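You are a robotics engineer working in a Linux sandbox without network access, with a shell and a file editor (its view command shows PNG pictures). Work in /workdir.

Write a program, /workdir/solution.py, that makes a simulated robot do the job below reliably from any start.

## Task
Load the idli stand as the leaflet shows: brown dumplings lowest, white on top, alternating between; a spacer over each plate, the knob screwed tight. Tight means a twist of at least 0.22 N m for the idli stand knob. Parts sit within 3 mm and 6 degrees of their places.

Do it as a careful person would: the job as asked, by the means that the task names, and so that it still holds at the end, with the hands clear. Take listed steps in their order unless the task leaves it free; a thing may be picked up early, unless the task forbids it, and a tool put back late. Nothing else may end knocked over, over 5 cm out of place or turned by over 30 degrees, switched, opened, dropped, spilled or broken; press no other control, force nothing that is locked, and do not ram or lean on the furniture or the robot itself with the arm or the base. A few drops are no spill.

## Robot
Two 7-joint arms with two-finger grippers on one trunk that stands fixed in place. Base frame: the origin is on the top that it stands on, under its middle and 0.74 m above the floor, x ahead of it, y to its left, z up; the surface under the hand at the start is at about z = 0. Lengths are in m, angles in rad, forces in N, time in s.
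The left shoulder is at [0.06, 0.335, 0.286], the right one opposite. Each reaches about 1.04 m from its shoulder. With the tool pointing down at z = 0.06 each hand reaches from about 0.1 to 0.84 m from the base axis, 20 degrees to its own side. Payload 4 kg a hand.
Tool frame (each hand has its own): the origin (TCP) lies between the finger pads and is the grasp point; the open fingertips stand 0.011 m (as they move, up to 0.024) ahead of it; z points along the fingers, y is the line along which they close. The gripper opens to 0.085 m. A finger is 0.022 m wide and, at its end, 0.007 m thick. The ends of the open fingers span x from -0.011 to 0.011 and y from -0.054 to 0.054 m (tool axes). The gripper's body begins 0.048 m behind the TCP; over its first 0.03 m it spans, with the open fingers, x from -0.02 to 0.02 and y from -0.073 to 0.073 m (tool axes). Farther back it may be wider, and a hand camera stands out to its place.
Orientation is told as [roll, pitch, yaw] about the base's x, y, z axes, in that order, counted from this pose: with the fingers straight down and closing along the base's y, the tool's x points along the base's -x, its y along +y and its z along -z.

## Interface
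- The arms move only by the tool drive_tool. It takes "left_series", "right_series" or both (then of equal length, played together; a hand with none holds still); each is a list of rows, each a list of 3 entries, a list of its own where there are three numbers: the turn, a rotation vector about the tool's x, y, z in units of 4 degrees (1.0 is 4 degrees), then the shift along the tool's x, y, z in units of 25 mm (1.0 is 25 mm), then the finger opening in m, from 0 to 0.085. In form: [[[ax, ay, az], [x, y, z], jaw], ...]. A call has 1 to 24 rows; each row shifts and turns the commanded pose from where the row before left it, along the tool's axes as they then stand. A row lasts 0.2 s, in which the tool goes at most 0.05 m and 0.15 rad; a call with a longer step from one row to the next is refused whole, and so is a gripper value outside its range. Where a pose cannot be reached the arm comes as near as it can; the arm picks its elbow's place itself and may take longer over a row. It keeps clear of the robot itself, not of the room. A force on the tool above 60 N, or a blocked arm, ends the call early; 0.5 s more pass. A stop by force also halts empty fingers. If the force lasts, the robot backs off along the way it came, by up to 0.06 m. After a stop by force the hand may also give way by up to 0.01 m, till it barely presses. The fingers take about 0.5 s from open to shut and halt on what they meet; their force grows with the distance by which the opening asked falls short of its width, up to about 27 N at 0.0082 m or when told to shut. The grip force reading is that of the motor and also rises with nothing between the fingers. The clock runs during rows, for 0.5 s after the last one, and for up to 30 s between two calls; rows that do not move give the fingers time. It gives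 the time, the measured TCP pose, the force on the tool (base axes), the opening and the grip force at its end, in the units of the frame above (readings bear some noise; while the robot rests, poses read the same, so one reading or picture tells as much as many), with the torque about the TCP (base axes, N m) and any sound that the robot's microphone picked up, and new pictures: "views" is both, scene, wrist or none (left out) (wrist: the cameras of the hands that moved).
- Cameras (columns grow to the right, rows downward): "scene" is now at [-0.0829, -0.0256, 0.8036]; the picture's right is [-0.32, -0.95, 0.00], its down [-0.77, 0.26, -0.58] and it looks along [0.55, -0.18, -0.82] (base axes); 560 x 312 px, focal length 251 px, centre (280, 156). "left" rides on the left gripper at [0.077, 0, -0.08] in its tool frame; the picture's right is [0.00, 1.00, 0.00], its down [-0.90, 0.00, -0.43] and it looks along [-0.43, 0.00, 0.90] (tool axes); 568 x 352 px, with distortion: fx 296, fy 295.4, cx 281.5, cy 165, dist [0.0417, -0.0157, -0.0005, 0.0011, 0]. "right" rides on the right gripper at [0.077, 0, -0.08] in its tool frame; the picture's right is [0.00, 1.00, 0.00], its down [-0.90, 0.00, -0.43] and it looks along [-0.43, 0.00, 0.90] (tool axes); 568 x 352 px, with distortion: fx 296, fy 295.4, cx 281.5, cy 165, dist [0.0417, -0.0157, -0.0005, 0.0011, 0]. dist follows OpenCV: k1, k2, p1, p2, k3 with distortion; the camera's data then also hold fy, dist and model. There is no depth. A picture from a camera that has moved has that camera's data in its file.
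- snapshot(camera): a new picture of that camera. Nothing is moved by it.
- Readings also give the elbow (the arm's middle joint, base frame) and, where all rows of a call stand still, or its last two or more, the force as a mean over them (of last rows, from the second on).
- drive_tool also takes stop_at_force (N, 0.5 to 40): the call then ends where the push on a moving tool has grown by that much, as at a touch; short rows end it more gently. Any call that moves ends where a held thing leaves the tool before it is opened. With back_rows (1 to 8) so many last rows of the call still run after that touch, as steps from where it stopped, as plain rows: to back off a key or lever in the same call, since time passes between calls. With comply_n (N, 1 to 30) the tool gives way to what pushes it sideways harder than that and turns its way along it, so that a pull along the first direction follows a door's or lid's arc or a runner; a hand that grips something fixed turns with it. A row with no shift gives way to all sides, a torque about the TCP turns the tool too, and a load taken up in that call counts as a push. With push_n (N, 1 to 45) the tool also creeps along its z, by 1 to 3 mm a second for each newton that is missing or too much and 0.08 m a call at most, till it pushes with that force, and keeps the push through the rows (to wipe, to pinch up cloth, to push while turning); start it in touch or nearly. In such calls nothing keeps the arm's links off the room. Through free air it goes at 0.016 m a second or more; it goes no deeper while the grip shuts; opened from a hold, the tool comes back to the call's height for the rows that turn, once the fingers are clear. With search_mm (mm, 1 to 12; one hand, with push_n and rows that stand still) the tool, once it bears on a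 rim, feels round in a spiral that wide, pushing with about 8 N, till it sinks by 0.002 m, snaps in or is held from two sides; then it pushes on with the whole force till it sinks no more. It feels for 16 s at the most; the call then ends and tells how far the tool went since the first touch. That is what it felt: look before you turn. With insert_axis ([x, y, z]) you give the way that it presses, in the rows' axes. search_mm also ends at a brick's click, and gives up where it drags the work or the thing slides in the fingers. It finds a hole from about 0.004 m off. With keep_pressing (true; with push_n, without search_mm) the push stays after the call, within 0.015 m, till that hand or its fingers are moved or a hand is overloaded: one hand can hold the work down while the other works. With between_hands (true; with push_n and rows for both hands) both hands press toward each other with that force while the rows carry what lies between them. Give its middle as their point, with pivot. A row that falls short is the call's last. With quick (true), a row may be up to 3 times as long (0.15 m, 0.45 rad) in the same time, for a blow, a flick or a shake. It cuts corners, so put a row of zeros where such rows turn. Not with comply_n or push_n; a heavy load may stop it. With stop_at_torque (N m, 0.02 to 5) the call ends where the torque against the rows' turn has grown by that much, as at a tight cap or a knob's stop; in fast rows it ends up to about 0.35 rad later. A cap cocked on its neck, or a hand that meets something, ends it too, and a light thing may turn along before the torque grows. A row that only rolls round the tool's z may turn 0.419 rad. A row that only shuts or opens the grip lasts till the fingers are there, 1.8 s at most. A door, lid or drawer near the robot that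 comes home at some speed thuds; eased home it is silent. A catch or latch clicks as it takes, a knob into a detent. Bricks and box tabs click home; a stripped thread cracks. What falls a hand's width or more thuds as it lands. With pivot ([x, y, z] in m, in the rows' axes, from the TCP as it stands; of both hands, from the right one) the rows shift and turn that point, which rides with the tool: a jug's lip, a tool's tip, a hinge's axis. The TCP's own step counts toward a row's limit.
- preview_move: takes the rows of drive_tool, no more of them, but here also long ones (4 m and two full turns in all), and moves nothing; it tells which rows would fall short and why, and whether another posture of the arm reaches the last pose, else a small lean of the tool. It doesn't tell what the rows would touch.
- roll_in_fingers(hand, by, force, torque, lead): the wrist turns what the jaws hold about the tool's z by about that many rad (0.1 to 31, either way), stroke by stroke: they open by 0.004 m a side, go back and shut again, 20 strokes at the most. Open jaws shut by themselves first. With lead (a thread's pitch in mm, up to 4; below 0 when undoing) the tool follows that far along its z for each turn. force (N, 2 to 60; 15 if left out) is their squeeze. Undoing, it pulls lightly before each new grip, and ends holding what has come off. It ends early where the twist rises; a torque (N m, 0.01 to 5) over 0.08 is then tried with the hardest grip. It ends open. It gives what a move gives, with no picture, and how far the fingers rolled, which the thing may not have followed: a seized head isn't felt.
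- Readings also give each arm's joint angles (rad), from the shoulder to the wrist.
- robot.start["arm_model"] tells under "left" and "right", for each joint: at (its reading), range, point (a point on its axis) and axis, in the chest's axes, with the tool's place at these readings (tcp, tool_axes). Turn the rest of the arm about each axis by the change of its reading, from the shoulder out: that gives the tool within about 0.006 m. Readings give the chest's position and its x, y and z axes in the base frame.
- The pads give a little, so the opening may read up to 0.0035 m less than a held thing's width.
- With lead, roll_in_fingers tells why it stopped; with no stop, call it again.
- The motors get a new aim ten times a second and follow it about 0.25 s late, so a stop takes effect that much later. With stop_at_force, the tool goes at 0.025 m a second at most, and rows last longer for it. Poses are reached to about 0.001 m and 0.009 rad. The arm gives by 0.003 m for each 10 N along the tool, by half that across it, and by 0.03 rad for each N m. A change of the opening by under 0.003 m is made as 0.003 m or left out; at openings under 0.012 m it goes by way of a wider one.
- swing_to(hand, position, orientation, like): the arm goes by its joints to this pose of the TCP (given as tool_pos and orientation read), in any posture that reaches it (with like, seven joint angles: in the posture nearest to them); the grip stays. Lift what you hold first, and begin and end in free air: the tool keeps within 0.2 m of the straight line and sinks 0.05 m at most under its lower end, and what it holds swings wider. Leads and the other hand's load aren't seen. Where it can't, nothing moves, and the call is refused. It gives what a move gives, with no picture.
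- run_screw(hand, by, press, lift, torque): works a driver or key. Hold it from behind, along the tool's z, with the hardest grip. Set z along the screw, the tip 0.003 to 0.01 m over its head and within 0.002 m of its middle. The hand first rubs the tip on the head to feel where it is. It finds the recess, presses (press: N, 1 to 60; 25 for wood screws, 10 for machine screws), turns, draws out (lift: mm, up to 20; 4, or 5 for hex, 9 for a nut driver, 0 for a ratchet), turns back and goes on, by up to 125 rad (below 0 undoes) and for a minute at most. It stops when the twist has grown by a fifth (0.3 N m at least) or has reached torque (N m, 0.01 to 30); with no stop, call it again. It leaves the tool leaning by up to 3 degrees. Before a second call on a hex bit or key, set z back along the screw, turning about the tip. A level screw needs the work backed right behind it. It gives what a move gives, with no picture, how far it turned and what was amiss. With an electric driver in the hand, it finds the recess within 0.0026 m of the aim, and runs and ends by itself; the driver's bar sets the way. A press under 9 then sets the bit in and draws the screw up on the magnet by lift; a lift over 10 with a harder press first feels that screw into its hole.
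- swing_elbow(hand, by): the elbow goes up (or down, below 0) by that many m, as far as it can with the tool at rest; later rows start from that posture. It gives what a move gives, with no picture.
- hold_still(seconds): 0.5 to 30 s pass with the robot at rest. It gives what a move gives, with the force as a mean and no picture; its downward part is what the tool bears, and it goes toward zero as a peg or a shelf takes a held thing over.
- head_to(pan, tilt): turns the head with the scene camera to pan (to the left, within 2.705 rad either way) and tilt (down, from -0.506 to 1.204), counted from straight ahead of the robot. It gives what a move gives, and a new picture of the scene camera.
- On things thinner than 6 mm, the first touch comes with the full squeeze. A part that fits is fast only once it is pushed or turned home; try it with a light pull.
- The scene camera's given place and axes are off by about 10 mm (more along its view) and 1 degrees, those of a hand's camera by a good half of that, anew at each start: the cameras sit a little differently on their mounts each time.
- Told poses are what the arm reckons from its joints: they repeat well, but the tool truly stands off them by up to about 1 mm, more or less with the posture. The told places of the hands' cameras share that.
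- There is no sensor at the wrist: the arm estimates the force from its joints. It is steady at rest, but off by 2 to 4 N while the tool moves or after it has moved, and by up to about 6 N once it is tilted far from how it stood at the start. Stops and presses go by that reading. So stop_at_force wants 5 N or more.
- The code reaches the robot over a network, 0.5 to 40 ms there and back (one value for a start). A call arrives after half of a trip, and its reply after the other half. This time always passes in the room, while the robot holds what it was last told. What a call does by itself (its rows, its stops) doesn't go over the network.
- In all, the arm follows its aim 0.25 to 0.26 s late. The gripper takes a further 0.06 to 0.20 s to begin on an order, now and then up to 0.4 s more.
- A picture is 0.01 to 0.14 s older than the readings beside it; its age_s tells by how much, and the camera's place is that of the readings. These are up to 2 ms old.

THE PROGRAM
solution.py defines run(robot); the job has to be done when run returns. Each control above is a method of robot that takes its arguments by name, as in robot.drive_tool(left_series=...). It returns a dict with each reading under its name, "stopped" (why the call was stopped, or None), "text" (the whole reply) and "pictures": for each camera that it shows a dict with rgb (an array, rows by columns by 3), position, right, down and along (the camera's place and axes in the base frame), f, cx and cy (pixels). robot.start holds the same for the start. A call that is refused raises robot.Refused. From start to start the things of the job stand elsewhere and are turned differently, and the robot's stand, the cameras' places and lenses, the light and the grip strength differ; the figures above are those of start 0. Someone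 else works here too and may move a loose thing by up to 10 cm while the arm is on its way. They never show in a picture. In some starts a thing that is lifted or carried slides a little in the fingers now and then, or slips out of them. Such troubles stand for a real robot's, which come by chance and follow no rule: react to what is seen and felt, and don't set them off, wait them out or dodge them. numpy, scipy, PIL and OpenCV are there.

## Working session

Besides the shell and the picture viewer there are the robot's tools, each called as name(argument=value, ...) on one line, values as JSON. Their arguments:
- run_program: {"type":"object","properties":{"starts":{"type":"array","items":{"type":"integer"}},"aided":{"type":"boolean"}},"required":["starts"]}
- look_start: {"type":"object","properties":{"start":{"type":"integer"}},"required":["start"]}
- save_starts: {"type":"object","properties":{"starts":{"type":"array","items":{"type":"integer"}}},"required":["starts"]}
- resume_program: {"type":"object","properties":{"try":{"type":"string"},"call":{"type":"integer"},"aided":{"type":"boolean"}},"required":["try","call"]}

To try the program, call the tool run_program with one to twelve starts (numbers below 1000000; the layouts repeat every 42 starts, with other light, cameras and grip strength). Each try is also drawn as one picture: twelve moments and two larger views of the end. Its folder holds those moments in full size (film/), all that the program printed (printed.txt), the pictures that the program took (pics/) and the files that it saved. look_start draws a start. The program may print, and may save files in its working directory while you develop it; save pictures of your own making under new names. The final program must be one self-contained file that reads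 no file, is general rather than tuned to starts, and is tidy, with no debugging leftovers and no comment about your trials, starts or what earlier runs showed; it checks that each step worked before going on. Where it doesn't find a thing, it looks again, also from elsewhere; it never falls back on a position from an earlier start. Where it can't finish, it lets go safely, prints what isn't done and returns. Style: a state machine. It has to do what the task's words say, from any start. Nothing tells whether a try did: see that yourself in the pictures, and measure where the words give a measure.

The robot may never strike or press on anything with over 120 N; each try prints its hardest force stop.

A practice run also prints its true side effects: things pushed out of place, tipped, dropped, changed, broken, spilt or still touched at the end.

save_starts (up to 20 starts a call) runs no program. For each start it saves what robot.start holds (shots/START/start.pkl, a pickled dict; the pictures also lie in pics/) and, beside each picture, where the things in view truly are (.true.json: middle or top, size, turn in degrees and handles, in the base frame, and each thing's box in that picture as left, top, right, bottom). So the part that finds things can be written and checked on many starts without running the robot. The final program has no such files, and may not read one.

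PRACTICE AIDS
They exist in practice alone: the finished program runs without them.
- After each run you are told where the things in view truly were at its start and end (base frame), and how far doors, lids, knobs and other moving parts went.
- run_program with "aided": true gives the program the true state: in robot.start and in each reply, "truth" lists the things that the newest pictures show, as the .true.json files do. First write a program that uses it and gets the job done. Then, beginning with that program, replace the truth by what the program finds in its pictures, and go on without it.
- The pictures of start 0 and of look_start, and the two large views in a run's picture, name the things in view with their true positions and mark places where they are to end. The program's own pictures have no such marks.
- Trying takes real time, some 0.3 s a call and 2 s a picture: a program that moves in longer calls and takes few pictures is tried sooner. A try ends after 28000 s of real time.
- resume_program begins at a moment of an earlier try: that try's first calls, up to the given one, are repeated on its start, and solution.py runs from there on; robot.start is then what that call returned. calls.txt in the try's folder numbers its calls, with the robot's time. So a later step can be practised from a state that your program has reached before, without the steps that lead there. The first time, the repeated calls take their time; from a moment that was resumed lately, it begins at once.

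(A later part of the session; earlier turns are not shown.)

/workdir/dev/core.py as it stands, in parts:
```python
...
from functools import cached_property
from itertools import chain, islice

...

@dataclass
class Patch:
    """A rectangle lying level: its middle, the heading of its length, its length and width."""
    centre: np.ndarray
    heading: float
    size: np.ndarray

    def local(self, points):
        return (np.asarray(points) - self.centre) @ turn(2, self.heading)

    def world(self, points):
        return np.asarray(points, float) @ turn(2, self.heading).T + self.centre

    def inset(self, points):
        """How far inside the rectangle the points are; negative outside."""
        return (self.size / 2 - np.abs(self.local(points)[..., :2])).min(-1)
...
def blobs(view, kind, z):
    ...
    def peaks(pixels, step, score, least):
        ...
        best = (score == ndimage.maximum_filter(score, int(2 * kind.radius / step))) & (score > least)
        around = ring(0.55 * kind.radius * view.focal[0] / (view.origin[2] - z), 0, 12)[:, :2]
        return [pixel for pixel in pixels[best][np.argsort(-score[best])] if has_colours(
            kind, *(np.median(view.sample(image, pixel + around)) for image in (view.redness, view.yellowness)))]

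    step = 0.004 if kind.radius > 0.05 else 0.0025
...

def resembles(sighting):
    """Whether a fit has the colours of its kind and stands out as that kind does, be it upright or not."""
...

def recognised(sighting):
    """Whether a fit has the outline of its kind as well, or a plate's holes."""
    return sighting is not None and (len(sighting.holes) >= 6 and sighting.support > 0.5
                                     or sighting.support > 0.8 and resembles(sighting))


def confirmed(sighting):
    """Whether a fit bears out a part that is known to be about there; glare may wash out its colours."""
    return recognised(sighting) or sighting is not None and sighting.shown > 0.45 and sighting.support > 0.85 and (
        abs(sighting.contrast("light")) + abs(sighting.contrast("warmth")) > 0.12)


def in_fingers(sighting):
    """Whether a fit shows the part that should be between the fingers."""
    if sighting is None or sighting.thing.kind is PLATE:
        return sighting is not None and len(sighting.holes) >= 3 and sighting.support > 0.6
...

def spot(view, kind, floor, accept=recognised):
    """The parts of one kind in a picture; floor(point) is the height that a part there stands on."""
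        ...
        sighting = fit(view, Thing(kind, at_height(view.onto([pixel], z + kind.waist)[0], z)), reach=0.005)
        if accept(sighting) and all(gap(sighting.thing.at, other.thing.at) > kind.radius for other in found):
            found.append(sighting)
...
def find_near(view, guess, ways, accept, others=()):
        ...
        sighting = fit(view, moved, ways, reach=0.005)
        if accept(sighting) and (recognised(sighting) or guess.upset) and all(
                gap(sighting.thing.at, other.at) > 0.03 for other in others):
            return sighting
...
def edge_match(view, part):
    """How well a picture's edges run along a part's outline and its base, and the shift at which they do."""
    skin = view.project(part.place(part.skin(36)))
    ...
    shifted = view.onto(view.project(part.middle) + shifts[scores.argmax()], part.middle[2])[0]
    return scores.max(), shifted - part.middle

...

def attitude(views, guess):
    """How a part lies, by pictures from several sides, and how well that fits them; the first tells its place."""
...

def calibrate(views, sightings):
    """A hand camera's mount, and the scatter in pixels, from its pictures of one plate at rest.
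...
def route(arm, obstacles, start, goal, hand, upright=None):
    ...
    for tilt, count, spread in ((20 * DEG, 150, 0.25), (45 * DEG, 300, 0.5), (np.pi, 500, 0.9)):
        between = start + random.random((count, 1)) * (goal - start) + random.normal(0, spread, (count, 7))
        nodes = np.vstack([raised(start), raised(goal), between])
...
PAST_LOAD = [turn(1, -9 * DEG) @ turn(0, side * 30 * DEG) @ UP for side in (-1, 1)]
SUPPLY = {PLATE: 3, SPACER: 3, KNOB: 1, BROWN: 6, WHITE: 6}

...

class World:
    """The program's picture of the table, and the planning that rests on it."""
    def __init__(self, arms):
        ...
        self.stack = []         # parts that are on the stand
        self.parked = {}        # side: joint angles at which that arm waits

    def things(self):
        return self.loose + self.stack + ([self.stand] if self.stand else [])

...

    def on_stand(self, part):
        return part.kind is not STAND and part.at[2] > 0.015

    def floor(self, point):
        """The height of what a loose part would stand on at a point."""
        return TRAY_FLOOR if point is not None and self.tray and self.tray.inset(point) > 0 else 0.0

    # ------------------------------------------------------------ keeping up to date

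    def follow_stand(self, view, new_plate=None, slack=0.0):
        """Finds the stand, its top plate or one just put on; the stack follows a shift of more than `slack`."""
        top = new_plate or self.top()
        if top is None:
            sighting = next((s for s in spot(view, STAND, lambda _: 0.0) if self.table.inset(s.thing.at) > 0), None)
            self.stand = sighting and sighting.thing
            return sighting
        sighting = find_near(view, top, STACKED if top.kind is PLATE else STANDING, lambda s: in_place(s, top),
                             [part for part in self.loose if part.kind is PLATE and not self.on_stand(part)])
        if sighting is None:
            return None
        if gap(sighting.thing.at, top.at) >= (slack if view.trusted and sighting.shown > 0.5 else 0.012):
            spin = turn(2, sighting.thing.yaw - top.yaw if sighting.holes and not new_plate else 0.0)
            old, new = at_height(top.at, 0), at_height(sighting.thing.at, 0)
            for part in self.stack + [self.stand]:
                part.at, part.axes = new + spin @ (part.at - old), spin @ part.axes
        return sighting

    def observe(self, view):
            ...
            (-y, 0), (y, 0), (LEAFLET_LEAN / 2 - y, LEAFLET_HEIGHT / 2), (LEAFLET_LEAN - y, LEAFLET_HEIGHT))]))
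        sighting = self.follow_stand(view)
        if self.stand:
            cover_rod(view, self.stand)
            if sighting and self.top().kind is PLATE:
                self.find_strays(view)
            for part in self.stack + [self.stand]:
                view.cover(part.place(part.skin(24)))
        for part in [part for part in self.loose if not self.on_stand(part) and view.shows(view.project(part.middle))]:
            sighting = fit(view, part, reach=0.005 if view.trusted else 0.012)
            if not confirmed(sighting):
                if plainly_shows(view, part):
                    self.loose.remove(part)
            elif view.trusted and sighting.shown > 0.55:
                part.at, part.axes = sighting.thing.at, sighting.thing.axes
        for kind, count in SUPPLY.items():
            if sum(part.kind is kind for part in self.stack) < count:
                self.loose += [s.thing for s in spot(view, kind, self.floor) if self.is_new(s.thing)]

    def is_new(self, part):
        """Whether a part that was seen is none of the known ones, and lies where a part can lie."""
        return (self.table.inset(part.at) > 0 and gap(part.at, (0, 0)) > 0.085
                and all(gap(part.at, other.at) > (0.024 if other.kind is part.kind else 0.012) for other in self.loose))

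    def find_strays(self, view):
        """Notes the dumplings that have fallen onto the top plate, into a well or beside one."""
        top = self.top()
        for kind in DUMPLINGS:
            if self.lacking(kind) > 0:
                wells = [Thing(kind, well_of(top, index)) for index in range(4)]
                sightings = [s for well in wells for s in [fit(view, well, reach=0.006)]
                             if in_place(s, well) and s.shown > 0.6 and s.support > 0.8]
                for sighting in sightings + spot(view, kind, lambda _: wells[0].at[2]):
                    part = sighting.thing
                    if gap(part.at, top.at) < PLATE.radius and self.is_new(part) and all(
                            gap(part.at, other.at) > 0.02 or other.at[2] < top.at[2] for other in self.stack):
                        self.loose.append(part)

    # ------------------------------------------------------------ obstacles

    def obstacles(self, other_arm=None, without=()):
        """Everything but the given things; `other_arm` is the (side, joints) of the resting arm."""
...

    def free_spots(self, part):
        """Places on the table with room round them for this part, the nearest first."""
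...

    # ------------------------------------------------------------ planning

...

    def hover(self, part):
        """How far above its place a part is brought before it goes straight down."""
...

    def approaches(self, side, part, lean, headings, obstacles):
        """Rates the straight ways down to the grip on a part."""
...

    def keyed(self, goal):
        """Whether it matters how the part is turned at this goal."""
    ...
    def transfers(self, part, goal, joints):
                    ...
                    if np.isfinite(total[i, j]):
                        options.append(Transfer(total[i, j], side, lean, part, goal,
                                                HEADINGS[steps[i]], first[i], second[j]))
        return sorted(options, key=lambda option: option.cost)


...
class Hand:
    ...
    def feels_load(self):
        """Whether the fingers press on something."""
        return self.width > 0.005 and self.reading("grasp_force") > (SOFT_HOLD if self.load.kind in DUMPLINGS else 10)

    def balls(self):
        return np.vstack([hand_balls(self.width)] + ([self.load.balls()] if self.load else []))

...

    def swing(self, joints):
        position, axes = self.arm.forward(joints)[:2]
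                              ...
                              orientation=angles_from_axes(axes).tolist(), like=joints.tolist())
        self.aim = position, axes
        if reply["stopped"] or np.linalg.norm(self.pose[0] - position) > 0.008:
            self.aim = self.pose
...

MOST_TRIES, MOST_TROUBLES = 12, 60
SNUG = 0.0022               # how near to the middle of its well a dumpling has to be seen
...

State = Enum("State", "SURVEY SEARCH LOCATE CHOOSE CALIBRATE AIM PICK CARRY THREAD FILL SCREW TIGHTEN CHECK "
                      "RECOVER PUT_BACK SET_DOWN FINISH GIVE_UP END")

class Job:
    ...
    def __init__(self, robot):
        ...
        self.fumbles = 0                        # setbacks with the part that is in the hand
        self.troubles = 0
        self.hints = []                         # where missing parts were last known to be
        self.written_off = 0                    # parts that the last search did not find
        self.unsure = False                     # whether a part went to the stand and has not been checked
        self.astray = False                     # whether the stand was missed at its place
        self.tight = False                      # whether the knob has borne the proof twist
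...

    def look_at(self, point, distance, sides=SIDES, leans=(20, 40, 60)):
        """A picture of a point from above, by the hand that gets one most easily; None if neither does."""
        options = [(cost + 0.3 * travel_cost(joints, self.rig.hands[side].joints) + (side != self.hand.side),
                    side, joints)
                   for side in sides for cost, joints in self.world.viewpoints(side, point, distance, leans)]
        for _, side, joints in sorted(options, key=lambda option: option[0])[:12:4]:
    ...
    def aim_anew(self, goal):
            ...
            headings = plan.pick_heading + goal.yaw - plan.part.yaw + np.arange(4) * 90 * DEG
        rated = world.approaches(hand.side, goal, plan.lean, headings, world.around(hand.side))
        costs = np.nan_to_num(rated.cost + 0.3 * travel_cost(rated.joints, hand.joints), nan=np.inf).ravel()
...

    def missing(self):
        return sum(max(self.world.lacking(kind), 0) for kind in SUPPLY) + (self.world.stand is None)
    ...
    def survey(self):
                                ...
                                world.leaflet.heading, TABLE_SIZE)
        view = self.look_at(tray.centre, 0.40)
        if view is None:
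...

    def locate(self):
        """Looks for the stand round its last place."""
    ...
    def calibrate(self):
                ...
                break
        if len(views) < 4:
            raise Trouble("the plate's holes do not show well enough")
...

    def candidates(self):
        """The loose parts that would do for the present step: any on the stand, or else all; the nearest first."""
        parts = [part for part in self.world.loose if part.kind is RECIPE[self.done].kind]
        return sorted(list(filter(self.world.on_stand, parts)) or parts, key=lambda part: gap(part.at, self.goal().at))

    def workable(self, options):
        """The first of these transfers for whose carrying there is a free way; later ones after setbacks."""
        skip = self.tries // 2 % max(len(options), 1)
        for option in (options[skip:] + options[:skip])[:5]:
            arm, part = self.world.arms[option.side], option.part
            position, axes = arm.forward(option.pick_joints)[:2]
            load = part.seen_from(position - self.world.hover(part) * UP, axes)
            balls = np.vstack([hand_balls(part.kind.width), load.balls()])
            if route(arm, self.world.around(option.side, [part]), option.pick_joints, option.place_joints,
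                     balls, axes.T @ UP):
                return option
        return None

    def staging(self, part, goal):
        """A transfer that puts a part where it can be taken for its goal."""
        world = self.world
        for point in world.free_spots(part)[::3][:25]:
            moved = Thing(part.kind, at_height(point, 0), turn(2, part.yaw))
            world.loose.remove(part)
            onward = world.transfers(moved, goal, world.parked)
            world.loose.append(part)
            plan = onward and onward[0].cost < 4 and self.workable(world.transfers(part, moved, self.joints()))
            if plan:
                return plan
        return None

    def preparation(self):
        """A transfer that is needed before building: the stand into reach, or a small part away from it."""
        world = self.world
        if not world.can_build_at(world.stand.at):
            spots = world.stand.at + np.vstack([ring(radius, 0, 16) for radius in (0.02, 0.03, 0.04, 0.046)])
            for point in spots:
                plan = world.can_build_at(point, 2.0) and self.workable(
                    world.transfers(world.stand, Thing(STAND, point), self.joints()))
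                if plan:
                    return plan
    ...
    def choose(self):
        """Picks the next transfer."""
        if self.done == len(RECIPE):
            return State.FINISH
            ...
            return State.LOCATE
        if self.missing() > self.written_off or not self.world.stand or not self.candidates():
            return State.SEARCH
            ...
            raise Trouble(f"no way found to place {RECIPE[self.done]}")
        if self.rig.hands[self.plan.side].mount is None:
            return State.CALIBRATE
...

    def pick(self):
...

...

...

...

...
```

```bash
cd /workdir/dev; cat > /tmp/e.py <<'EOF'
from ed import *
between(F,'def attitude(views','def calibrate(','''def attitude(views, guess, poses=None):
    """How a part lies near a guess, or None if the pictures show none. The first picture tells its place.

    `poses` are the pairs of tilt and heading to choose from; if left out, all in which it can rest.
    """
    kind = guess.kind
    poses = poses or [(0.0, 0.0)] + [(tilt * DEG, heading * DEG) for tilt in kind.rests
                                     for heading in range(0, 360 if tilt < 180 else 1, 15)]
    scores, parts = np.zeros(len(poses)), None
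    for view in views:
        places = [guess] + [blob for blob in blobs_near(view, guess, 0.02)[:1] if gap(blob.at, guess.at) > 0.002]
        matches = [max((edge_match(view, resting(kind, place.middle, guess.bottom, *pose)) for place in places),
                       key=lambda match: match[0]) for pose in poses]
        scores += [score for score, _ in matches]
        if kind in DUMPLINGS and poses[0][0] == 0:
            scores[0] += 0.2 * (pleats(view, matches[0][1]) - 0.27)
        parts = parts or [part for _, part in matches]
    return parts[scores.argmax()] if scores.max() / len(views) > (0.16 if kind is BROWN else 0.25) else None


''')
sub(F,'''run along a part's outline and its base, and the shift at which they do."""''','''run along the outline and base of a part, and the part shifted to fit."""''')
sub(F,"    return scores.max(), shifted - part.middle","    return scores.max(), Thing(part.kind, part.at + shifted - part.middle, part.axes)")
between(F,'def resembles(','def confirmed(','''def recognised(sighting):
    """Whether a fit has the outline and the colours of its kind, and stands out as that kind does."""
    if sighting is None:
        return False
    kind = sighting.thing.kind
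    if kind is PLATE and len(sighting.holes) >= 6 and sighting.support > 0.5:
        return True
    lighter, warmer = sighting.contrast("light"), sighting.contrast("warmth")
    stands_out = {WHITE: lighter > 0.3, KNOB: lighter < 0.05 and lighter + warmer < -0.35,
                  PLATE: warmer < -0.12, STAND: warmer < -0.12}.get(kind, True)
    return (sighting.shown > 0.45 and sighting.support > 0.8 and stands_out
            and has_colours(kind, sighting.inside["redness"], sighting.inside["yellowness"]))


''')
sub(F,"def spot(view, kind, floor, accept=recognised):","def spot(view, kind, floor):")
sub(F,"        if accept(sighting) and all(gap(sighting.thing.at, other.thing.at) > kind.radius","        if recognised(sighting) and all(gap(sighting.thing.at, other.thing.at) > kind.radius")
sub(F,'''        if accept(sighting) and (recognised(sighting) or guess.upset) and all(
                gap(sighting.thing.at, other.at) > 0.03 for other in others):''','''        if accept(sighting) and recognised(sighting) and all(gap(moved.at, other.at) > 0.03 for other in others):''')

# planning
sub(G,'''        between = start + random''','''        if not passable(np.array([start, goal]), tilt).all():
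            continue
        between = start + random''')
between(W,'@dataclass\nclass Transfer','class World:','''@dataclass
class Transfer:
    """One way to take a part and put it somewhere else."""
    cost: float
    side: str
    part: Thing
    goal: Thing
    pick_heading: float
    pick_lean: float
    place_lean: float
    pick_joints: np.ndarray
    place_joints: np.ndarray


''')
sub(W,'''that arm waits
''','''that arm waits
        self.fallen = False     # whether a part may have fallen
        self.mirages = []       # what looked like a fallen part, and was none
''')
between(W,'    def on_stand(','    # ------------------------------------------------------------ keeping','''    def on_stand(self, part):
        return part.kind is not STAND and part.bottom > 0.015

    def plate_under(self, part):
        """The plate that a small part lies on or over, or None."""
        plates = [plate for plate in [self.top()] + self.loose if plate and plate.kind is PLATE and part.kind.rests]
        return next((plate for plate in plates if gap(part.middle, plate.at) < PLATE.radius - 0.006), None)

    def ground(self, point):
        """The height of the table or the tray at a point."""
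        return TRAY_FLOOR if point is not None and self.tray and self.tray.inset(point) > 0 else 0.0

    def floor(self, part):
        """The height of what a fallen part would lie on."""
        plate = self.plate_under(part)
        if plate is None:
            return self.ground(part.middle)
        in_well = min(gap(part.middle, well_of(plate, index)) for index in range(4)) < 0.012
        return plate.at[2] + (WELL_FLOOR if in_well else PLATE_FACE)

    def deck(self, part):
        """The height that the fingers stay above beside a part."""
        plate = self.plate_under(part)
        return (plate.at[2] + PLATE_FACE if plate else part.bottom) + 0.0025

''')
between(W,'''        sighting = self.follow_stand(view)
        if self.stand:''','    # ------------------------------------------------------------ obstacles','''        sighting = self.follow_stand(view)
        if self.stand:
            cover_rod(view, self.stand)
            if sighting and self.top().kind is PLATE:
                self.find_fallen(view, self.top())
            for part in self.stack + [self.stand]:
                view.cover(part.place(part.skin(24)))
        missed = [part for part in self.loose if not self.refit(view, part) and plainly_shows(view, part)]
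        for kind, count in SUPPLY.items():
            if sum(part.kind is kind for part in self.stack) < count:
                self.loose += [Thing(kind, s.thing.at, s.thing.axes, self.fallen and bool(kind.rests))
                               for s in spot(view, kind, self.ground)
                               if self.is_new(view, s.thing) and not self.plate_under(s.thing)]
        for part in missed:
            part.credit -= 1
            if part.credit < 0 or self.lacking(part.kind) < 0:
                self.loose.remove(part)
        self.find_fallen(view)

    def refit(self, view, part):
        """Corrects a loose part's place by a picture; False if the picture does not bear it out."""
        if self.on_stand(part) or part.upset or not view.shows(view.project(part.middle)):
            return True
        sighting = fit(view, part, reach=0.005 if view.trusted else 0.012)
        if confirmed(sighting):
            part.credit = min(part.credit + 1, 2)
            if view.trusted and sighting.shown > 0.55:
                part.at, part.axes = sighting.thing.at, sighting.thing.axes
        return confirmed(sighting)

    def is_new(self, view, part):
        """Whether a part seen fairly from above is none of the known things, and lies where a part can lie."""
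        known = self.loose + [other for other in self.mirages if other.kind is part.kind]
        if self.on_stand(part):
            known += self.stack[self.stack.index(self.top()):]
        return (self.table.inset(part.at) > 0 and gap(part.at, (0, 0)) > 0.085
                and gap(view.origin, part.at) < 1.5 * (view.origin - part.at) @ UP
                and all(gap(part.middle, other.middle) > 0.024 for other in known))

    def find_fallen(self, view, plate=None):
        """Notes missing parts however they lie: on the given plate of the stand, or else round the stand."""
        for kind in SUPPLY:
            if not (self.fallen and kind.rests and self.lacking(kind) > 0):
                continue
            z = plate.at[2] + WELL_FLOOR if plate else 0.0
            wells = [view.project(well_of(plate, index) + kind.waist * UP) for index in range(4 if plate else 0)]
            for pixel in blobs(view, kind, z) + [pixel for pixel in wells if coloured_like(view, kind, pixel, z)]:
                floor = self.floor(resting(kind, view.onto([pixel], z + kind.waist)[0], z))
                guess = resting(kind, view.onto([pixel], floor + kind.waist)[0], floor)
                part = abs(floor - z) < 0.015 and self.is_new(view, guess) and attitude([view], guess)
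                if part and self.is_new(view, part):
                    self.loose.append(Thing(kind, at_height(part.middle, floor), doubt=True))

''')
sub(F,'''        around = ring(0.55 * kind.radius * view.focal[0] / (view.origin[2] - z), 0, 12)[:, :2]
        return [pixel for pixel in pixels[best][np.argsort(-score[best])] if has_colours(
            kind, *(np.median(view.sample(image, pixel + around)) for image in (view.redness, view.yellowness)))]
''','''        return [pixel for pixel in pixels[best][np.argsort(-score[best])] if coloured_like(view, kind, pixel, z)]
''')
sub(F,'''def recognised(sighting):''','''def coloured_like(view, kind, pixel, z):
    """Whether the patch round a pixel has the colours of this kind of part."""
    patch = pixel + ring(0.55 * kind.radius * view.focal[0] / (view.origin[2] - z), 0, 12)[:, :2]
    return has_colours(kind, *(np.median(view.sample(image, patch)) for image in (view.redness, view.yellowness)))


def recognised(sighting):''')
between(W,'    def free_spots(','    # ------------------------------------------------------------ planning','''    def free_spots(self, part, near, count):
        """Some places with room for this part, the nearest to a point first; for a dumpling, the tray's first."""
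        points = level_grid(near, 0.6, 0.025).reshape(-1, 3)
        radius = part.kind.radius + 0.05
        obstacles = self.obstacles(without=[part])
        obstacles.posts += [post for arm in self.arms.values() for post in own_column(arm)]
        obstacles.posts.append((*self.stand.at[:2], PLATE.radius + 0.06, ROD_TOP))
        rims = points[:, None] + np.vstack([ring(radius - 0.01, 0.012, 16), ring(radius / 2, 0.012, 8)])
        free = obstacles.clearance(np.concatenate([rims, np.full(rims.shape[:2] + (1,), 0.01)], -1)) > 0
        free &= self.table.inset(points) > radius + 0.03
        others = np.array([thing.middle for thing in self.things() if thing is not part])
        on_tray = (self.tray.inset(points) > 0.035) & (part.kind in DUMPLINGS) & (
            np.linalg.norm((points[:, None] - others)[..., :2], axis=-1).min(1) > 0.055)
        points[on_tray, 2] = TRAY_FLOOR
        order = np.argsort(np.linalg.norm(points - at_height(near, 0), axis=1) - on_tray)
        spots = []
        for point in points[order[(free | on_tray)[order]]]:
            if len(spots) < count and all(gap(point, other) > 0.06 for other in spots):
                spots.append(point)
        return spots

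''')
between(W,'    def approaches(','    def keyed(','''    def grip(self, part, heading, lean):
        """Where the TCP goes to hold a part: a toppled one by its middle, and clear of what it lies on."""
        kind = part.kind
        if part.upset:
            point = part.middle - tool_axes(heading, lean)[..., 2] * (fingertip(kind.width) - 0.3 * kind.radius)
        else:
            point = part.at + grip_offset(kind, heading, lean)
        point[..., 2] = np.maximum(point[..., 2], self.deck(part) + finger_drop(kind, lean))
        return point

    def approaches(self, side, part, lean, headings, obstacles):
        """Rates the straight ways down to the grip on a part."""
        rises = np.linspace(0, self.hover(part), 5)[:, None] * UP
        return postures(self.arms[side], obstacles, self.grip(part, headings, lean)[:, None] + rises,
                        tool_axes(headings, lean), hand_balls(part.kind.clear))

''')
sub(W,'''                        options.append(Transfer(total[i, j], side, lean, part, goal,
                                                HEADINGS[steps[i]], first[i], second[j]))
        return sorted(options, key=lambda option: option.cost)
''','''                        options.append(Transfer(total[i, j], side, part, goal, HEADINGS[steps[i]],
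                                                lean, lean, first[i], second[j]))
        return sorted(options, key=lambda option: option.cost)

    def turnings(self, part, joints):
        """The ways to put a toppled part on a free spot, the wrist tipping it toward upright; the best first."""
        options, pointing = [], bearing((0, 0), part.axes[:, 2])
        goals = [Thing(part.kind, point, doubt=True) for point in self.free_spots(part, part.middle, 14)]
        skews = np.array([0, -15, 15, -35, 35] if part.tilt < 150 * DEG else range(-75, 91, 15)) * DEG
        for side in SIDES:
            obstacles, picks = self.around(side, [part]), []
            for way, lean in product((1, -1), np.linspace(*TIPPING, 10)):
                headings = pointing + skews + np.pi * (way < 0)
                rated = self.approaches(side, part, lean, headings, obstacles)
                after = np.clip(lean + way * part.tilt, *TIPPING)
                costs = (rated.cost + 4 * max(part.tilt - abs(after - lean) - 10 * DEG, 0)
                         + 3 * np.sin(part.tilt) * np.abs(skews)[:, None])
                i, flip = np.unravel_index(costs.argmin(), costs.shape)
                if np.isfinite(costs[i, flip]):
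                    picks.append((costs[i, flip], headings[i], lean, after, rated.joints[i, flip]))
            for (cost, heading, lean, after, first), goal in product(sorted(picks, key=lambda p: p[0])[:4], goals):
                rated = self.approaches(side, goal, after, HEADINGS[::2], obstacles)
                total = np.nan_to_num(rated.cost + 0.3 * travel_cost(rated.joints, first), nan=np.inf, posinf=np.inf)
                if np.isfinite(total.min()):
                    options.append(Transfer(cost + total.min() + 0.1 * travel_cost(first, joints[side]), side, part, goal,
                                            heading, lean, after, first, rated.joints.reshape(-1, 7)[total.argmin()]))
        return sorted(options, key=lambda option: option.cost)
''')
sub(W,"SUPPLY = {","TIPPING = (-42 * DEG, 66 * DEG)                 # the widest leans near the table\nSUPPLY = {")
sub(A,'import chain, islice','import chain, islice, product')
sub(W,'''    def hover(self, part):''','''    def in_sight(self, side, joints, part):
        """Whether nothing stands between a part and a hand's camera in this posture."""
        position, axes = self.arms[side].forward(joints)[:2]
        line = np.linspace(part.middle, position + axes @ CAMERA, 20)[3:]
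        return self.obstacles(without=[part]).clearance(np.c_[line, np.full(len(line), 0.008)]) > 0

    def hover(self, part):''')

# rig
sub(K,'''        """Whether the fingers press on something."""
        return self.width > 0.005 and self.reading("grasp_force") > (SOFT_HOLD if self.load.kind in DUMPLINGS else 10)
''','''        """Whether the fingers press on something."""
        if self.load.kind in DUMPLINGS:
            return self.squeeze(self.opening)
        return self.width > 0.005 and self.reading("grasp_force") > 10
''')
between(K,'    def swing(self','''        self.aim = position, axes
        if reply''','''    def swing(self, joints, splits=2):
        """Goes to a posture by the joints; in halves where the whole is refused."""
        position, axes = self.arm.forward(joints)[:2]
        try:
            reply = self.rig.call("swing_to", hand=self.side, position=position.tolist(),
                                  orientation=angles_from_axes(axes).tolist(), like=joints.tolist())
        except Trouble:
            if not splits:
                raise
            for stop in ((self.joints + joints) / 2, joints):
                self.swing(stop, splits - 1)
            return
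''')

# job
sub(J,'''State = Enum("State", "SURVEY SEARCH LOCATE CHOOSE CALIBRATE AIM PICK CARRY THREAD FILL SCREW TIGHTEN CHECK "
                      "RECOVER''','''State = Enum("State", "SURVEY SEARCH LOCATE INSPECT CALIBRATE CHOOSE AIM PICK CARRY THREAD FILL SCREW TIGHTEN "
                      "CHECK RECOVER''')
sub(J,'''        self.written_off = 0 ''','''        self.searches = 0                       # searches that did not find every part
        self.written_off = 0 ''')
sub(J,'''        options = [(cost + 0.3 * travel_cost(joints, self.rig.hands[side].joints) + (side != self.hand.side),
                    side, joints)
''','''        options = [(cost + 0.3 * travel_cost(joints, self.rig.hands[side].joints) + self.reluctance(side), side, joints)
''')
sub(J,'''    def look_at(self''','''    def reluctance(self, side):
        """A cost for changing to the other hand; a higher one if its camera has yet to be measured."""
        if side == self.hand.side:
            return 0.0
        return 1.5 if self.rig.hands[side].mount is None and self.hand.mount is not None else 0.5

    def tour(self, side, choices):
        """Pictures from some of these postures, each as unlike the earlier ones as can be."""
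        choices = np.reshape(choices, (-1, 7))
        positions, axes = self.world.arms[side].forward(choices)[:2]
        traits = np.c_[axes[:, :, 0], 2 * axes[:, :, 2], 6 * positions]
        novelty = np.full(len(choices), 3.0)
        for _ in range(min(len(choices), 10)):
            best = np.argmax(novelty - 0.12 * travel_cost(choices, self.rig.hands[side].joints))
            novelty = np.minimum(novelty, np.linalg.norm(traits - traits[best], axis=1))
            if self.try_travel(side, choices[best]):
                yield self.hand.look()

    def look_at(self''')
sub(J,"world.approaches(hand.side, goal, plan.lean, headings","world.approaches(hand.side, goal, plan.place_lean, headings")
sub(J,"leans = self.plan.lean / DEG","leans = self.plan.place_lean / DEG")
between(J,'''        view = self.look_at(tray.centre, 0.40)''','    def locate(','''        self.look_at_tray(tray.centre)
        return State.SEARCH

    def look_at_tray(self, around):
        view = self.look_at(around, 0.40)
        if view is None:
            raise Trouble("neither hand can look at the tray")
        self.world.tray = find_tray([view], around, 0.24, 0.002)
        self.observe(view)

    def search(self):
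        """Looks over the table, closer and from elsewhere each round, until no part is missing."""
        world, hints = self.world, []
        if world.lacking(BROWN) + world.lacking(WHITE) > 2:
            self.look_at_tray(world.tray.centre)
        for hint in reversed(self.hints):
            if len(hints) < 3 and all(gap(hint, other) > 0.08 for other in hints):
                hints.append(at_height(hint, 0))
        looks = [(hint, distance) for distance in (0.30, 0.40) for hint in hints]
        aside = 0.06 * min(self.searches, 1) * flat(2.4 * self.searches)
        for distance, columns, rows in ((0.40, (0, -0.3, 0.3), (0.08, -0.18)),
                                        (0.32, (-0.12, 0.12, -0.36, 0.36, -0.56, 0.56), (0.14, -0.08, -0.3))):
            looks += [(world.table.world((x, y, 0)) + aside, distance) for x in columns for y in rows]
        for point, distance in looks:
            if not self.missing():
                break
            view = self.look_at(point, distance)
            if view:
                self.observe(view)
        self.hints, self.written_off = [], self.missing()
        self.searches += self.written_off > 0
        if world.stand is None or not self.candidates():
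            world.fallen, world.mirages = world.stand is not None, []
            raise Trouble(f"nothing found for {RECIPE[self.done]}" if world.stand else "the stand is not found")
        return State.CHOOSE

''')
between(J,'    def calibrate(','''        if len(views) < 4:''','''    def inspect(self):
        """Looks at a part that has fallen from three sides, to learn how it lies."""
        world = self.world
        guess = next(part for part in world.loose if part.doubt)
        first = self.look_at(guess.middle, 0.17) or self.look_at(guess.middle, 0.28)
        side, part = self.hand.side, None
        if first:
            choices = [joints for cost, joints in world.viewpoints(side, guess.middle, 0.20, (-25, -15, 60))
                       if cost < 7 and world.in_sight(side, joints, guess)]
            part = attitude([first, *islice(self.tour(side, choices), 2)], guess)
        world.loose.remove(guess)
        if part is None:
            world.mirages.append(guess)
            self.hints.append(guess.at)
            raise Trouble(f"there is no {guess.kind.name} where one seemed to lie")
        part.at[2] += world.floor(part) - part.bottom
        part.credit = 2
        world.loose.append(part)
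        return State.CHOOSE

    def calibrate(self):
        """Measures how the camera sits on the hand, from several views of one plate."""
        world, side = self.world, self.plan.side
        offers = [(plate, [joints for distance in (0.19, 0.26, 0.37) for cost, joints in world.viewpoints(
            side, plate.middle, distance, (20, 42, 3)) if cost < 4])
            for plate in world.loose + [world.top()] if plate.kind is PLATE]
        offers = sorted((offer for offer in offers if len(offer[1]) >= 6),
                        key=lambda offer: len(offer[1]) / (3 if offer[0] in world.stack else 1), reverse=True)
        if not offers:
            raise Trouble(f"the {side} hand has no good view of a plate")
        plate, choices = offers[self.tries % len(offers)]
        views, sightings = [], []
        for view in self.tour(side, choices):
            guess = Thing(PLATE, plate.at, sightings[0].thing.axes) if sightings else plate
            sighting = find_near(view, guess, STACKED, lambda s: recognised(s) and len(s.holes) >= 6)
            if sighting is None or gap(sighting.thing.at, plate.at) > 0.025:
                self.observe(view)
                if plate not in world.things():
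                    raise Trouble("the plate to measure the camera by is not where it was")
            else:
                views.append(view)
                sightings.append(sighting)
            if len(views) == 7:
                break
''')
between(J,'    def candidates(','    def preparation(','''    def candidates(self):
        """The loose parts that would do for the present step: any that lie on a plate, or else all."""
        world = self.world
        parts = [part for part in world.loose if part.kind is RECIPE[self.done].kind]
        strays = list(filter(world.on_stand, parts)) or list(filter(world.plate_under, parts))
        return sorted(strays or parts, key=lambda part: gap(part.at, self.goal().at))

    def workable(self, options):
        """The first of these transfers for which there is a free way; later ones after setbacks."""
        world, unlike = self.world, []
        for option in sorted(options, key=lambda option: option.cost + self.reluctance(option.side)):
            if all(option.side != other.side or travel_cost(option.pick_joints, other.pick_joints)
                   + travel_cost(option.place_joints, other.place_joints) > 0.8 for other in unlike):
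                unlike.append(option)
        unlike = [option for option in unlike if option.cost < unlike[0].cost + 4]
        skip = self.tries // 2 % max(len(unlike), 1)
        for option in (unlike[skip:] + unlike[:skip])[:5]:
            arm, part = world.arms[option.side], option.part
            position, axes = arm.forward(option.pick_joints)[:2]
            load = part.seen_from(position - world.hover(part) * UP, axes)
            if (route(arm, world.around(option.side), self.joints()[option.side], option.pick_joints, hand_balls(0.085))
                    and route(arm, world.around(option.side, [part]), option.pick_joints, option.place_joints,
                              np.vstack([hand_balls(part.kind.width), load.balls()]), axes.T @ UP)):
                return option
        return None

    def staging(self, part, goal=None):
        """A transfer that puts a part on a free spot, upright, and where it can be taken for a given goal."""
        world = self.world
        if part.upset:
            return self.workable(world.turnings(part, self.joints()))
        for point in world.free_spots(part, (part.at + (goal or part).at) / 2, 25):
            moved = Thing(part.kind, point, turn(2, part.yaw))
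            if goal:
                world.loose.remove(part)
                onward = world.transfers(moved, goal, world.parked)
                world.loose.append(part)
                if not onward or onward[0].cost > 5.5 or gap(point, part.at) < 0.05:
                    continue
            plan = self.workable(world.transfers(part, moved, self.joints()))
            if plan:
                return plan
        return None

''')
between(J,'''        if self.missing() > self.written_off or not self.world.stand''','''        if self.rig.hands[self.plan.side].mount is None''','''        if world.stand and any(part.doubt for part in world.loose):
            return State.INSPECT
        if self.missing() > self.written_off or not world.stand or not self.candidates():
            return State.SEARCH
        goal, parts = self.goal(), [part for part in self.candidates() if not part.upset]
        in_the_way = [part for part in world.loose if part not in parts and (
            world.on_stand(part) or goal.kind is PLATE and world.plate_under(part))]
        if in_the_way:
            plans = (self.staging(part) for part in in_the_way)
        elif parts and goal.kind.rests and np.linalg.norm(parts[0].at - goal.at) < SNUG:
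            world.loose.remove(parts[0])
            return State.CHECK
        else:
            plans = chain((self.staging(part) for part in world.loose if part.upset),
                          [self.preparation()] if self.done == 0 else [],
                          (self.workable(world.transfers(part, goal, self.joints())) for part in parts),
                          (self.staging(part, goal) for part in parts))
        self.plan = next(filter(None, plans), None)
        if self.plan is None:
            for part in in_the_way or self.candidates():
                self.forget(part)
            raise Trouble(f"no way found to place {RECIPE[self.done]}")
''')
sub(J,'''        """Picks the next transfer."""
''','''        """Picks the next transfer: strays off the plates, toppled parts upright, then the recipe's step."""
        world = self.world
''')
sub(J,'''    def missing(self):''','''    def forget(self, part):
        """Strikes a part off the list, so that it is looked for anew."""
        if part in self.world.loose:
            self.world.loose.remove(part)
        self.world.fallen |= part.upset or bool(self.world.plate_under(part))
        self.hints.append(part.at)

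    def missing(self):''')
between(J,'''    def pick(self):''','''        hand.reach(grip + 0.03 * UP)''','''    def sight_part(self, view, part):
        """A loose part as a picture from just above shows it, or None."""
        world = self.world
        if part.upset:
            pointing = bearing((0, 0), part.axes[:, 2])
            return attitude([view], part, [(part.tilt, pointing + off * DEG) for off in (0, -7, 7)])
        accept = (lambda sighting: in_place(sighting, part)) if world.on_stand(part) else confirmed
        sighting = find_near(view, part, STANDING, accept, [other for other in world.things() if other is not part])
        if sighting is None and part.kind is BROWN and world.fallen:
            return attitude([view], part, [(0.0, 0.0)])
        return sighting and sighting.thing

    def pick(self):
        """Looks at the part from above, takes it and lifts it."""
        world, plan = self.world, self.plan
        part, kind, planned = plan.part, plan.part.kind, plan.part.at.copy()
        self.travel(plan.side, plan.pick_joints)
        hand = self.hand
        view = hand.look()
        seen = self.sight_part(view, part)
        if seen is None:
            self.forget(part)
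            self.observe(view)
            raise Trouble(f"the {kind.name} is not where it was")
        part.at, part.axes, part.credit = seen.at, seen.axes, 2
        if gap(part.at, planned) > 0.012 and not world.plate_under(part) and not world.on_stand(part):
            part.at[2] += world.ground(part.middle) - part.bottom
            part.doubt = world.fallen and bool(kind.rests)
        self.observe(view)
        free = world.approaches(plan.side, part, plan.pick_lean, np.array([plan.pick_heading]),
                                world.around(plan.side, [part]))
        if gap(part.at, planned) > 0.012 or not np.isfinite(free.cost).any():
            raise Trouble(f"the way down to the {kind.name} has to be planned anew")
        grip = world.grip(part, plan.pick_heading, plan.pick_lean)
        hand.opening = kind.clear
        hand.move(grip + world.hover(part) * UP, tool_axes(plan.pick_heading, plan.pick_lean))
''')
sub(J,"        hand.load.at[1] = 0\n","        hand.load.at[1] -= hand.load.middle[1]\n")
sub(J,'''        self.travel(hand.side, self.plan.place_joints)
        self.unsure = self.building()
''','''        self.travel(hand.side, self.plan.place_joints)
        if self.plan.goal.doubt:
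            return State.SET_DOWN
        self.unsure = self.building()
''')
sub(J,'''    def let_go(self''','''    def headroom(self, goal):
        """How far the hand may go down, over a goal, till the held part or the fingers are just short of a touch."""
        hand = self.hand
        position, axes = hand.pose
        fingers = position[2] - finger_drop(goal.kind, np.arccos(min(-axes[2, 2], 1)))
        return min(hand.held.bottom - goal.at[2] - 0.002, fingers - self.world.deck(goal))

    def let_go(self''')
sub(J,"        self.present(goal, goal.at[2] + 0.002, step=0.006, within=0.0005)","        self.present(goal, hand.held.at[2] - self.headroom(goal), step=0.006, within=0.0005)")
between(J,'''        self.unsure = False
        views = chain([self.hand.look()]''','''        for view in filter(None, views)''','''        fresh, self.unsure = self.unsure, False
        views = chain([self.hand.look()] if fresh else [],
                      (self.look_at(self.goal().at, distance, [self.hand.side], leans)
                       for distance, leans in ((0.22, (20, 40)), (0.28, (0, 40)), (0.40, (20, 40, 60)))))
''')
sub(J,'''            self.hints.append(world.stand.at)
            raise Trouble(f"{RECIPE[self.done]} is not seen''','''            self.hints.append(world.stand.at)
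            world.fallen = True
            raise Trouble(f"{RECIPE[self.done]} is not seen''')
sub(J,'''        if kind in DUMPLINGS and gap(part.at, goal.at) > SNUG or world''','''        if kind in DUMPLINGS and fresh and (world.fallen or self.fumbles) and pleats(view, part) < 0.3:
            world.loose.append(Thing(kind, part.at, doubt=True))
            return State.CHOOSE
        if kind in DUMPLINGS and gap(part.at, goal.at) > SNUG or world''')
between(J,'''    def recover(self):''','''    def finish(self)''','''    def recover(self):
        """Gets the hand clear, and finds out whether it still has its part."""
        world, hand = self.world, self.hand
        hand.aim = hand.pose
        self.fumbles += 1
        if not hand.load:
            hand.grip(max(hand.opening, hand.width + 0.012) if hand.width < 0.07 else 0.085)
        near = world.stand and gap(hand.pose[0], world.stand.at) < 0.15
        height = max((ROD_TOP + 0.07 if near else 0.12) - hand.pose[0][2], 0.005)
        if hand.rise(height, step=0.015, stop_at_force=12) and hand.load:
            self.let_go(hand.load.kind.clear)
        if hand.load and not self.check_load(hand.look()):
            self.fumbles += 1
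            if not hand.feels_load():
                self.hints += [self.plan.part.at, hand.held.at]
                hand.load, world.fallen = None, True
        if hand.load:
            return State.CARRY if self.fumbles < 3 else State.PUT_BACK
        hand.grip(0.085)
        return State.CHECK if self.unsure else State.CHOOSE

    def put_back(self):
        """Takes a part that cannot go on to its goal to a free place, where it can be taken anew."""
        part = self.plan.part
        for point in self.world.free_spots(part, part.at, 30):
            goal = Thing(part.kind, point, doubt=bool(part.kind.rests))
            if self.aim_anew(goal) and self.try_travel(self.hand.side, self.plan.place_joints):
                self.unsure = False
                return State.SET_DOWN
        raise Trouble(f"there is no place to put the {part.kind.name} down")

    def set_down(self):
        """Puts the held part on the table or on the tray."""
        world, hand, goal = self.world, self.hand, self.plan.goal
        if goal.doubt or goal.kind in DUMPLINGS:
            hand.reach(goal.at + 0.05 * UP, point=hand.load.middle, within=0.002)
            hand.rise(-self.headroom(goal), step=0.005, stop_at_force=6)
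        else:
            above = 0.01 if goal.kind is STAND else 0.03
            self.present(goal, goal.at[2] + above)
            hand.rise(-above - 0.008, step=0.004, stop_at_force=5)
        self.let_go(goal.kind.clear)
        if goal.kind is STAND:
            world.stand.at = goal.at
        else:
            goal.credit = 2
            world.loose.append(goal)
        self.observe(hand.look())
        self.transfers += 1
        return State.CHOOSE if self.transfers < MOST_TRANSFERS else State.GIVE_UP

''')
sub(J,"MOST_TRIES, MOST_TROUBLES = 12, 60","MOST_TRIES, MOST_TROUBLES, MOST_TRANSFERS = 12, 60, 25")
sub(J,"        self.troubles = 0\n","        self.troubles = 0\n        self.transfers = 0                      # parts that were moved to other places than the stand\n")
sub('./w.py',"lean {p.lean/DEG:.0f}","lean {p.pick_lean/DEG:.0f}/{p.place_lean/DEG:.0f}")
sub('./w.py',"            if name=='thread'","            if name=='inspect': t=W.loose[-1]; x=f'{t.kind.name} {mm(t.middle)} '+err(Thing(t.kind,t.middle-t.kind.waist*UP,t.axes))\n            if name=='thread'")
sub('./w.py',"if name=='check' and r is State.CHOOSE:","if name=='check' and r is State.CHOOSE and W.stack:")
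sub('./dry.py',"round(p.lean/DEG)","round(p.pick_lean/DEG)")
sub('./dry.py',"S=W.free_spots(t); S=S[W.table.local(S)[:,1]<0.15]; t.at=S[rng.integers(min(len(S),120))]","S=np.array(W.free_spots(t,t.at,40)); S=S[W.table.local(S)[:,1]<0.15]; t.at=S[rng.integers(len(S))]")
sub('./dry.py',"job.hints=[];","job.hints=[]; job.forget=lambda p:None;")
EOF
PYTHONPATH=. python3 /tmp/e.py; python3 build.py w.py; python3 -m pyflakes core.py 2>&1 | head; time python3 dry.py 0 1 4 10 20 23
```

```text
python3.13: No module named pyflakes
0 OK  19s worst 4.3 sw 58 rrrrrrrrllllrrlllll [ 0.545 -0.067] ['knob']
1 OK  20s worst 5.0 sw 67 rrrrrrrrrrrrllrrrrll [0.226 0.198] stage#18:knob ['knob']
10 OK  19s worst 5.2 sw 66 rrrlllllllllrrllllll [0.667 0.063] stand stage#18:knob ['knob']
4 FAIL 25s worst 3.8 sw 60 rrrlllllllllrrrrll [0.51  0.181] !#18:no way found t !#18:no way found t !#18:no way found t ['knob']
20 FAIL 98s worst 4.4 sw 40 rrrrrlllll [0.326 0.129] !#10:no way found t !#10:no way found t !#10:no way found t ['spacer', 'knob']
23 FAIL 101s worst 4.2 sw 37 rrrrrllrll [ 0.548 -0.04 ] !#10:no way found t !#10:no way found t !#10:no way found t ['knob']
real	2m27.305s
user	4m41.754s
sys	0m0.493s
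```

```bash
cd /workdir/dev; cat > d1.py <<'EOF'
from dry import *
s=int(sys.argv[1]); job,made=mk(s); W=job.world
print('stand',W.stand.at,'tray',W.tray.centre,'leaf',W.leaflet.centre,W.leaflet.heading/DEG,'table',W.table.centre)
for t in W.loose:
    best={}
    for side in SIDES:
        ob=W.around(side,[t]); c=[W.approaches(side,t,l*DEG,HEADINGS,ob).cost.min() for l in t.kind.leans]; best[side]=(round(min(c),1),t.kind.leans[int(np.argmin(c))])
    print(t.kind.name[:5],t.at[:2],*[f'{k[0]}{float(v[0])}@{v[1]}' for k,v in best.items()],end=' | ')
print()
EOF
for s in 23 20 4; do python3 d1.py $s; done
```

```text
stand [ 0.548 -0.04   0.   ] tray [ 0.27  -0.142  0.   ] leaf [ 0.51  -0.412  0.   ] 180.0 table [ 0.56 -0.09  0.  ]
plate [0.711 0.143] l0.0@40 r0.0@40 | space [0.565 0.108] l1.4@34 r1.4@34 | brown [ 0.353 -0.046] l1.1@30 r0.9@40 | brown [ 0.292 -0.12 ] l0.4@30 r0.4@-30 | brown [ 0.23  -0.194] l0.4@30 r0.5@-30 | brown [ 0.15  -0.065] linf@0 rinf@0 | plate [ 0.752 -0.1  ] l0.0@40 r0.0@40 | space [0.43  0.212] l1.4@34 r1.4@34 | brown [ 0.366 -0.181] l0.4@30 r0.4@-30 | white [ 0.285 -0.052] l1.5@20 r0.9@-30 | brown [ 0.224 -0.126] l0.4@20 r0.5@-20 | white [ 0.163 -0.2  ] l1.5@-30 r2.1@-30 | plate [ 0.982 -0.09 ] linf@40 r0.1@61 | space [ 0.605 -0.188] l1.4@34 r1.4@34 | white [ 0.36  -0.114] l0.4@30 r0.4@-30 | white [ 0.167 -0.15 ] l0.7@40 r1.0@-30 | white [ 0.231 -0.077] l0.5@-20 r0.4@-30 | white [ 0.309 -0.208] l0.5@-20 r0.5@-30 | knob [0.348 0.06 ] l0.3@-35 r0.3@-35 | 
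stand [0.326 0.129 0.   ] tray [ 0.166 -0.1    0.   ] leaf [ 0.477 -0.161  0.   ] 223.5 table [0.339 0.159 0.   ]
plate [0.431 0.321] l0.0@54 r0.0@40 | space [0.37  0.025] l1.4@34 r1.4@-20 | brown [0.192 0.015] l0.6@30 r0.4@-30 | brown [ 0.209 -0.079] l0.4@30 r0.4@-30 | brown [ 0.226 -0.174] l1.6@50 r1.6@-30 | brown [ 0.076 -0.152] l0.8@-30 r2.5@50 | plate [0.554 0.175] l0.0@40 r0.0@40 | brown [ 0.304 -0.062] linf@0 rinf@0 | white [ 0.154 -0.04 ] l0.4@-30 r0.4@-30 | brown [ 0.17  -0.135] l0.4@30 r0.4@-30 | white [ 0.187 -0.23 ] l1.2@50 r1.7@50 | plate [0.662 0.404] l0.0@40 r0.1@61 | space [0.143 0.166] l1.6@40 r1.4@34 | white [ 0.248 -0.023] l0.6@-20 r0.6@-20 | white [ 0.265 -0.118] l1.8@20 r2.0@-20 | white [ 0.105 -0.183] l1.6@30 rinf@0 | white [ 0.09  -0.087] l0.4@40 r0.8@50 | space [-0.024 -0.221] l1.5@47 r3.1@54 | knob [0.426 0.479] l0.3@-35 r0.3@40 | 
stand [0.51  0.181 0.   ] tray [ 0.28  -0.115  0.   ] leaf [ 0.39  -0.383  0.   ] 180.0 table [ 0.54 -0.06  0.  ]
plate [0.787 0.114] l0.0@40 r0.0@40 | space [ 0.505 -0.085] l1.4@34 r1.4@34 | brown [ 0.37  -0.027] l0.6@40 r0.6@-30 | brown [ 0.316 -0.107] l0.4@-30 r0.4@-30 | brown [ 0.262 -0.186] l0.5@30 r0.5@-30 | brown [ 0.17  -0.065] l0.8@-10 r0.5@-30 | plate [ 0.66  -0.135] l0.0@34 r0.0@40 | space [0.319 0.109] l1.4@34 r1.4@34 | brown [ 0.396 -0.16 ] l0.5@30 r0.4@-20 | white [ 0.303 -0.04 ] l0.4@20 r0.4@-20 | brown [ 0.25  -0.119] l0.4@-20 r0.4@-20 | white [ 0.196 -0.199] l0.5@-10 r0.9@-30 | plate [ 0.902 -0.175] l0.5@61 r0.0@61 | space [0.418 0.073] l1.4@34 r1.4@34 | white [ 0.383 -0.094] l0.4@-20 r0.4@-20 | white [ 0.179 -0.133] l0.5@10 r0.6@-30 | white [ 0.234 -0.054] l0.5@-10 r0.4@-30 | white [ 0.325 -0.177] l0.5@20 r0.5@-30 | knob [1.01  0.031] linf@0 rinf@0 | 
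```

```bash
cd /workdir/dev; cat lay.py; python3 - <<'EOF'
import json,glob
f=glob.glob('/workdir/shots/23/pics/*scene*.true.json')[0]; T=json.load(open(f)); T=T if isinstance(T,list) else T.get('things',T)
print([t['name'] for t in T]); print([t for t in T if 'tray' in t['name']])
EOF
```

```text
import json,pickle,numpy as np
from core import *
from p1 import KINDS,from_truth
from t1 import scene
def layout(s):
    th={}
    for c in ('scene','left','right'):
        for t in json.load(open(f'/workdir/shots/{s}/pics/000_{c}.true.json'))['things']:
            if t['name'] in KINDS: th[(t['name'],tuple(t['centre']))]=t
    return [from_truth(t) for t in th.values()]
def world(s):
    st,v=scene(s)
    W=World({h:Arm(st,h) for h in SIDES})
    T=find_table([v]); W.table,W.leaflet=find_leaflet([v],T)
    if s==23:
        W.table=Patch(T.centre,np.pi,T.size); W.leaflet=Patch(W.table.world([0.05,0.322,0]),np.pi,W.leaflet.size)
    g=level_grid((0.3,0),0.8,0.005,0.004)
    W.tray=best_patch(vote([v],leafiness,g)+0.5,g,TRAY_SIZE-0.02,np.arange(0,180,2)*DEG)[1]; W.tray.size=TRAY_SIZE
    L=layout(s); W.stand=[t for t in L if t.kind is STAND][0]; W.loose=[t for t in L if t.kind is not STAND]
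    W.choose_parking()
    return st,W
if __name__=='__main__':
    P=[]
    for s in range(30):
        st,W=world(s); S=W.stand.at
        P+=[W.table.local(t.at) for t in W.things()]
        print(s,'stand',S[:2],'tab',W.table.local(S)[:2].round(2),'hd %4.0f'%(W.table.heading/DEG),'sp',sorted(round(gap(t.at,S),3) for t in W.loose if t.kind is SPACER),'pl',round(min(gap(t.at,S) for t in W.loose if t.kind is PLATE),3),'tray',round(-W.tray.inset(S),3),'leaf',round(-W.leaflet.inset(S),3),'minleaf',round(min(-W.leaflet.inset(t.at)-t.kind.radius for t in W.things()),3),'hz',st['left_tool_pos'][2],st['right_tool_pos'][2])
    P=np.array(P); print(P.min(0),P.max(0))
['idli stand foot', 'idli plate', 'brass spacer', 'ragi dumpling', 'ragi dumpling', 'ragi dumpling', 'ragi dumpling', 'idli plate', 'brass spacer', 'ragi dumpling', 'rice dumpling', 'ragi dumpling', 'rice dumpling', 'idli plate', 'brass spacer', 'rice dumpling']
[]
```

```bash
cd /workdir/dev; cat > d2.py <<'EOF'
from lk import *
import re
# tray estimate of real runs against the true dumpling grid
for f in sorted(glob.glob('/workdir/runs/03[0-4]*/log.txt')):
    m=re.search(r'tray \[(.*?)\] (\S+)',open(f).read())
    if not m: continue
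    c=np.array(m.group(1).split(),float)/1e3; tray=Patch(c,float(m.group(2))*DEG,TRAY_SIZE)
    ls=pickle.load(open(f.replace('log.txt','looks.pkl'),'rb'))
    T=[t for t in truth(ls[1]) if t.kind in DUMPLINGS]; P=tray.local([t.at for t in T])[:,:2]
    G=np.c_[(np.round(P[:,0]/0.0685-0.5)+0.5),np.round(P[:,1]/0.0685)]*0.0685
    print(f.split('/')[3],len(T),'off',mm((P-G).mean(0)),'min inset',mm(min(tray.inset(t.at) for t in T)))
EOF
python3 d2.py; sed -i 's/    W.choose_parking()\n    D=/XX/' dry.py; python3 - <<'EOF'
from ed import *
sub('./dry.py','''    for x in (-1.5,''','''    P=W.tray.local([t.at for t in D])[:,:2]; G=np.c_[(np.round(P[:,0]/0.0685-0.5)+0.5),np.round(P[:,1]/0.0685)]*0.0685
    W.tray.centre=W.tray.world(np.r_[(P-G).mean(0)+0.003,0])
    for x in (-1.5,''')
sub(J,'''        if world.lacking(BROWN) + world.lacking(WHITE) > 2:
''','''        if world.lacking(BROWN) + world.lacking(WHITE) > 0 and any(world.tray.inset(hint) > 0 for hint in self.hints):
''')
EOF
python3 build.py w.py; python3 d1.py 23 | tr '|' '\n' | grep inf;  python3 d1.py 20 | tr '|' '\n' | grep inf
```

```text
034_start1 9 off [-3.2  4.5] min inset 39.2
034_start10 9 off [0.2 4. ] min inset 40.0
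034_start5 9 off [3.  5.2] min inset 38.3
034_start9 9 off [-11.7   3.5] min inset 32.2
 plate [ 0.982 -0.09 ] linf@40 r0.1@61 
```

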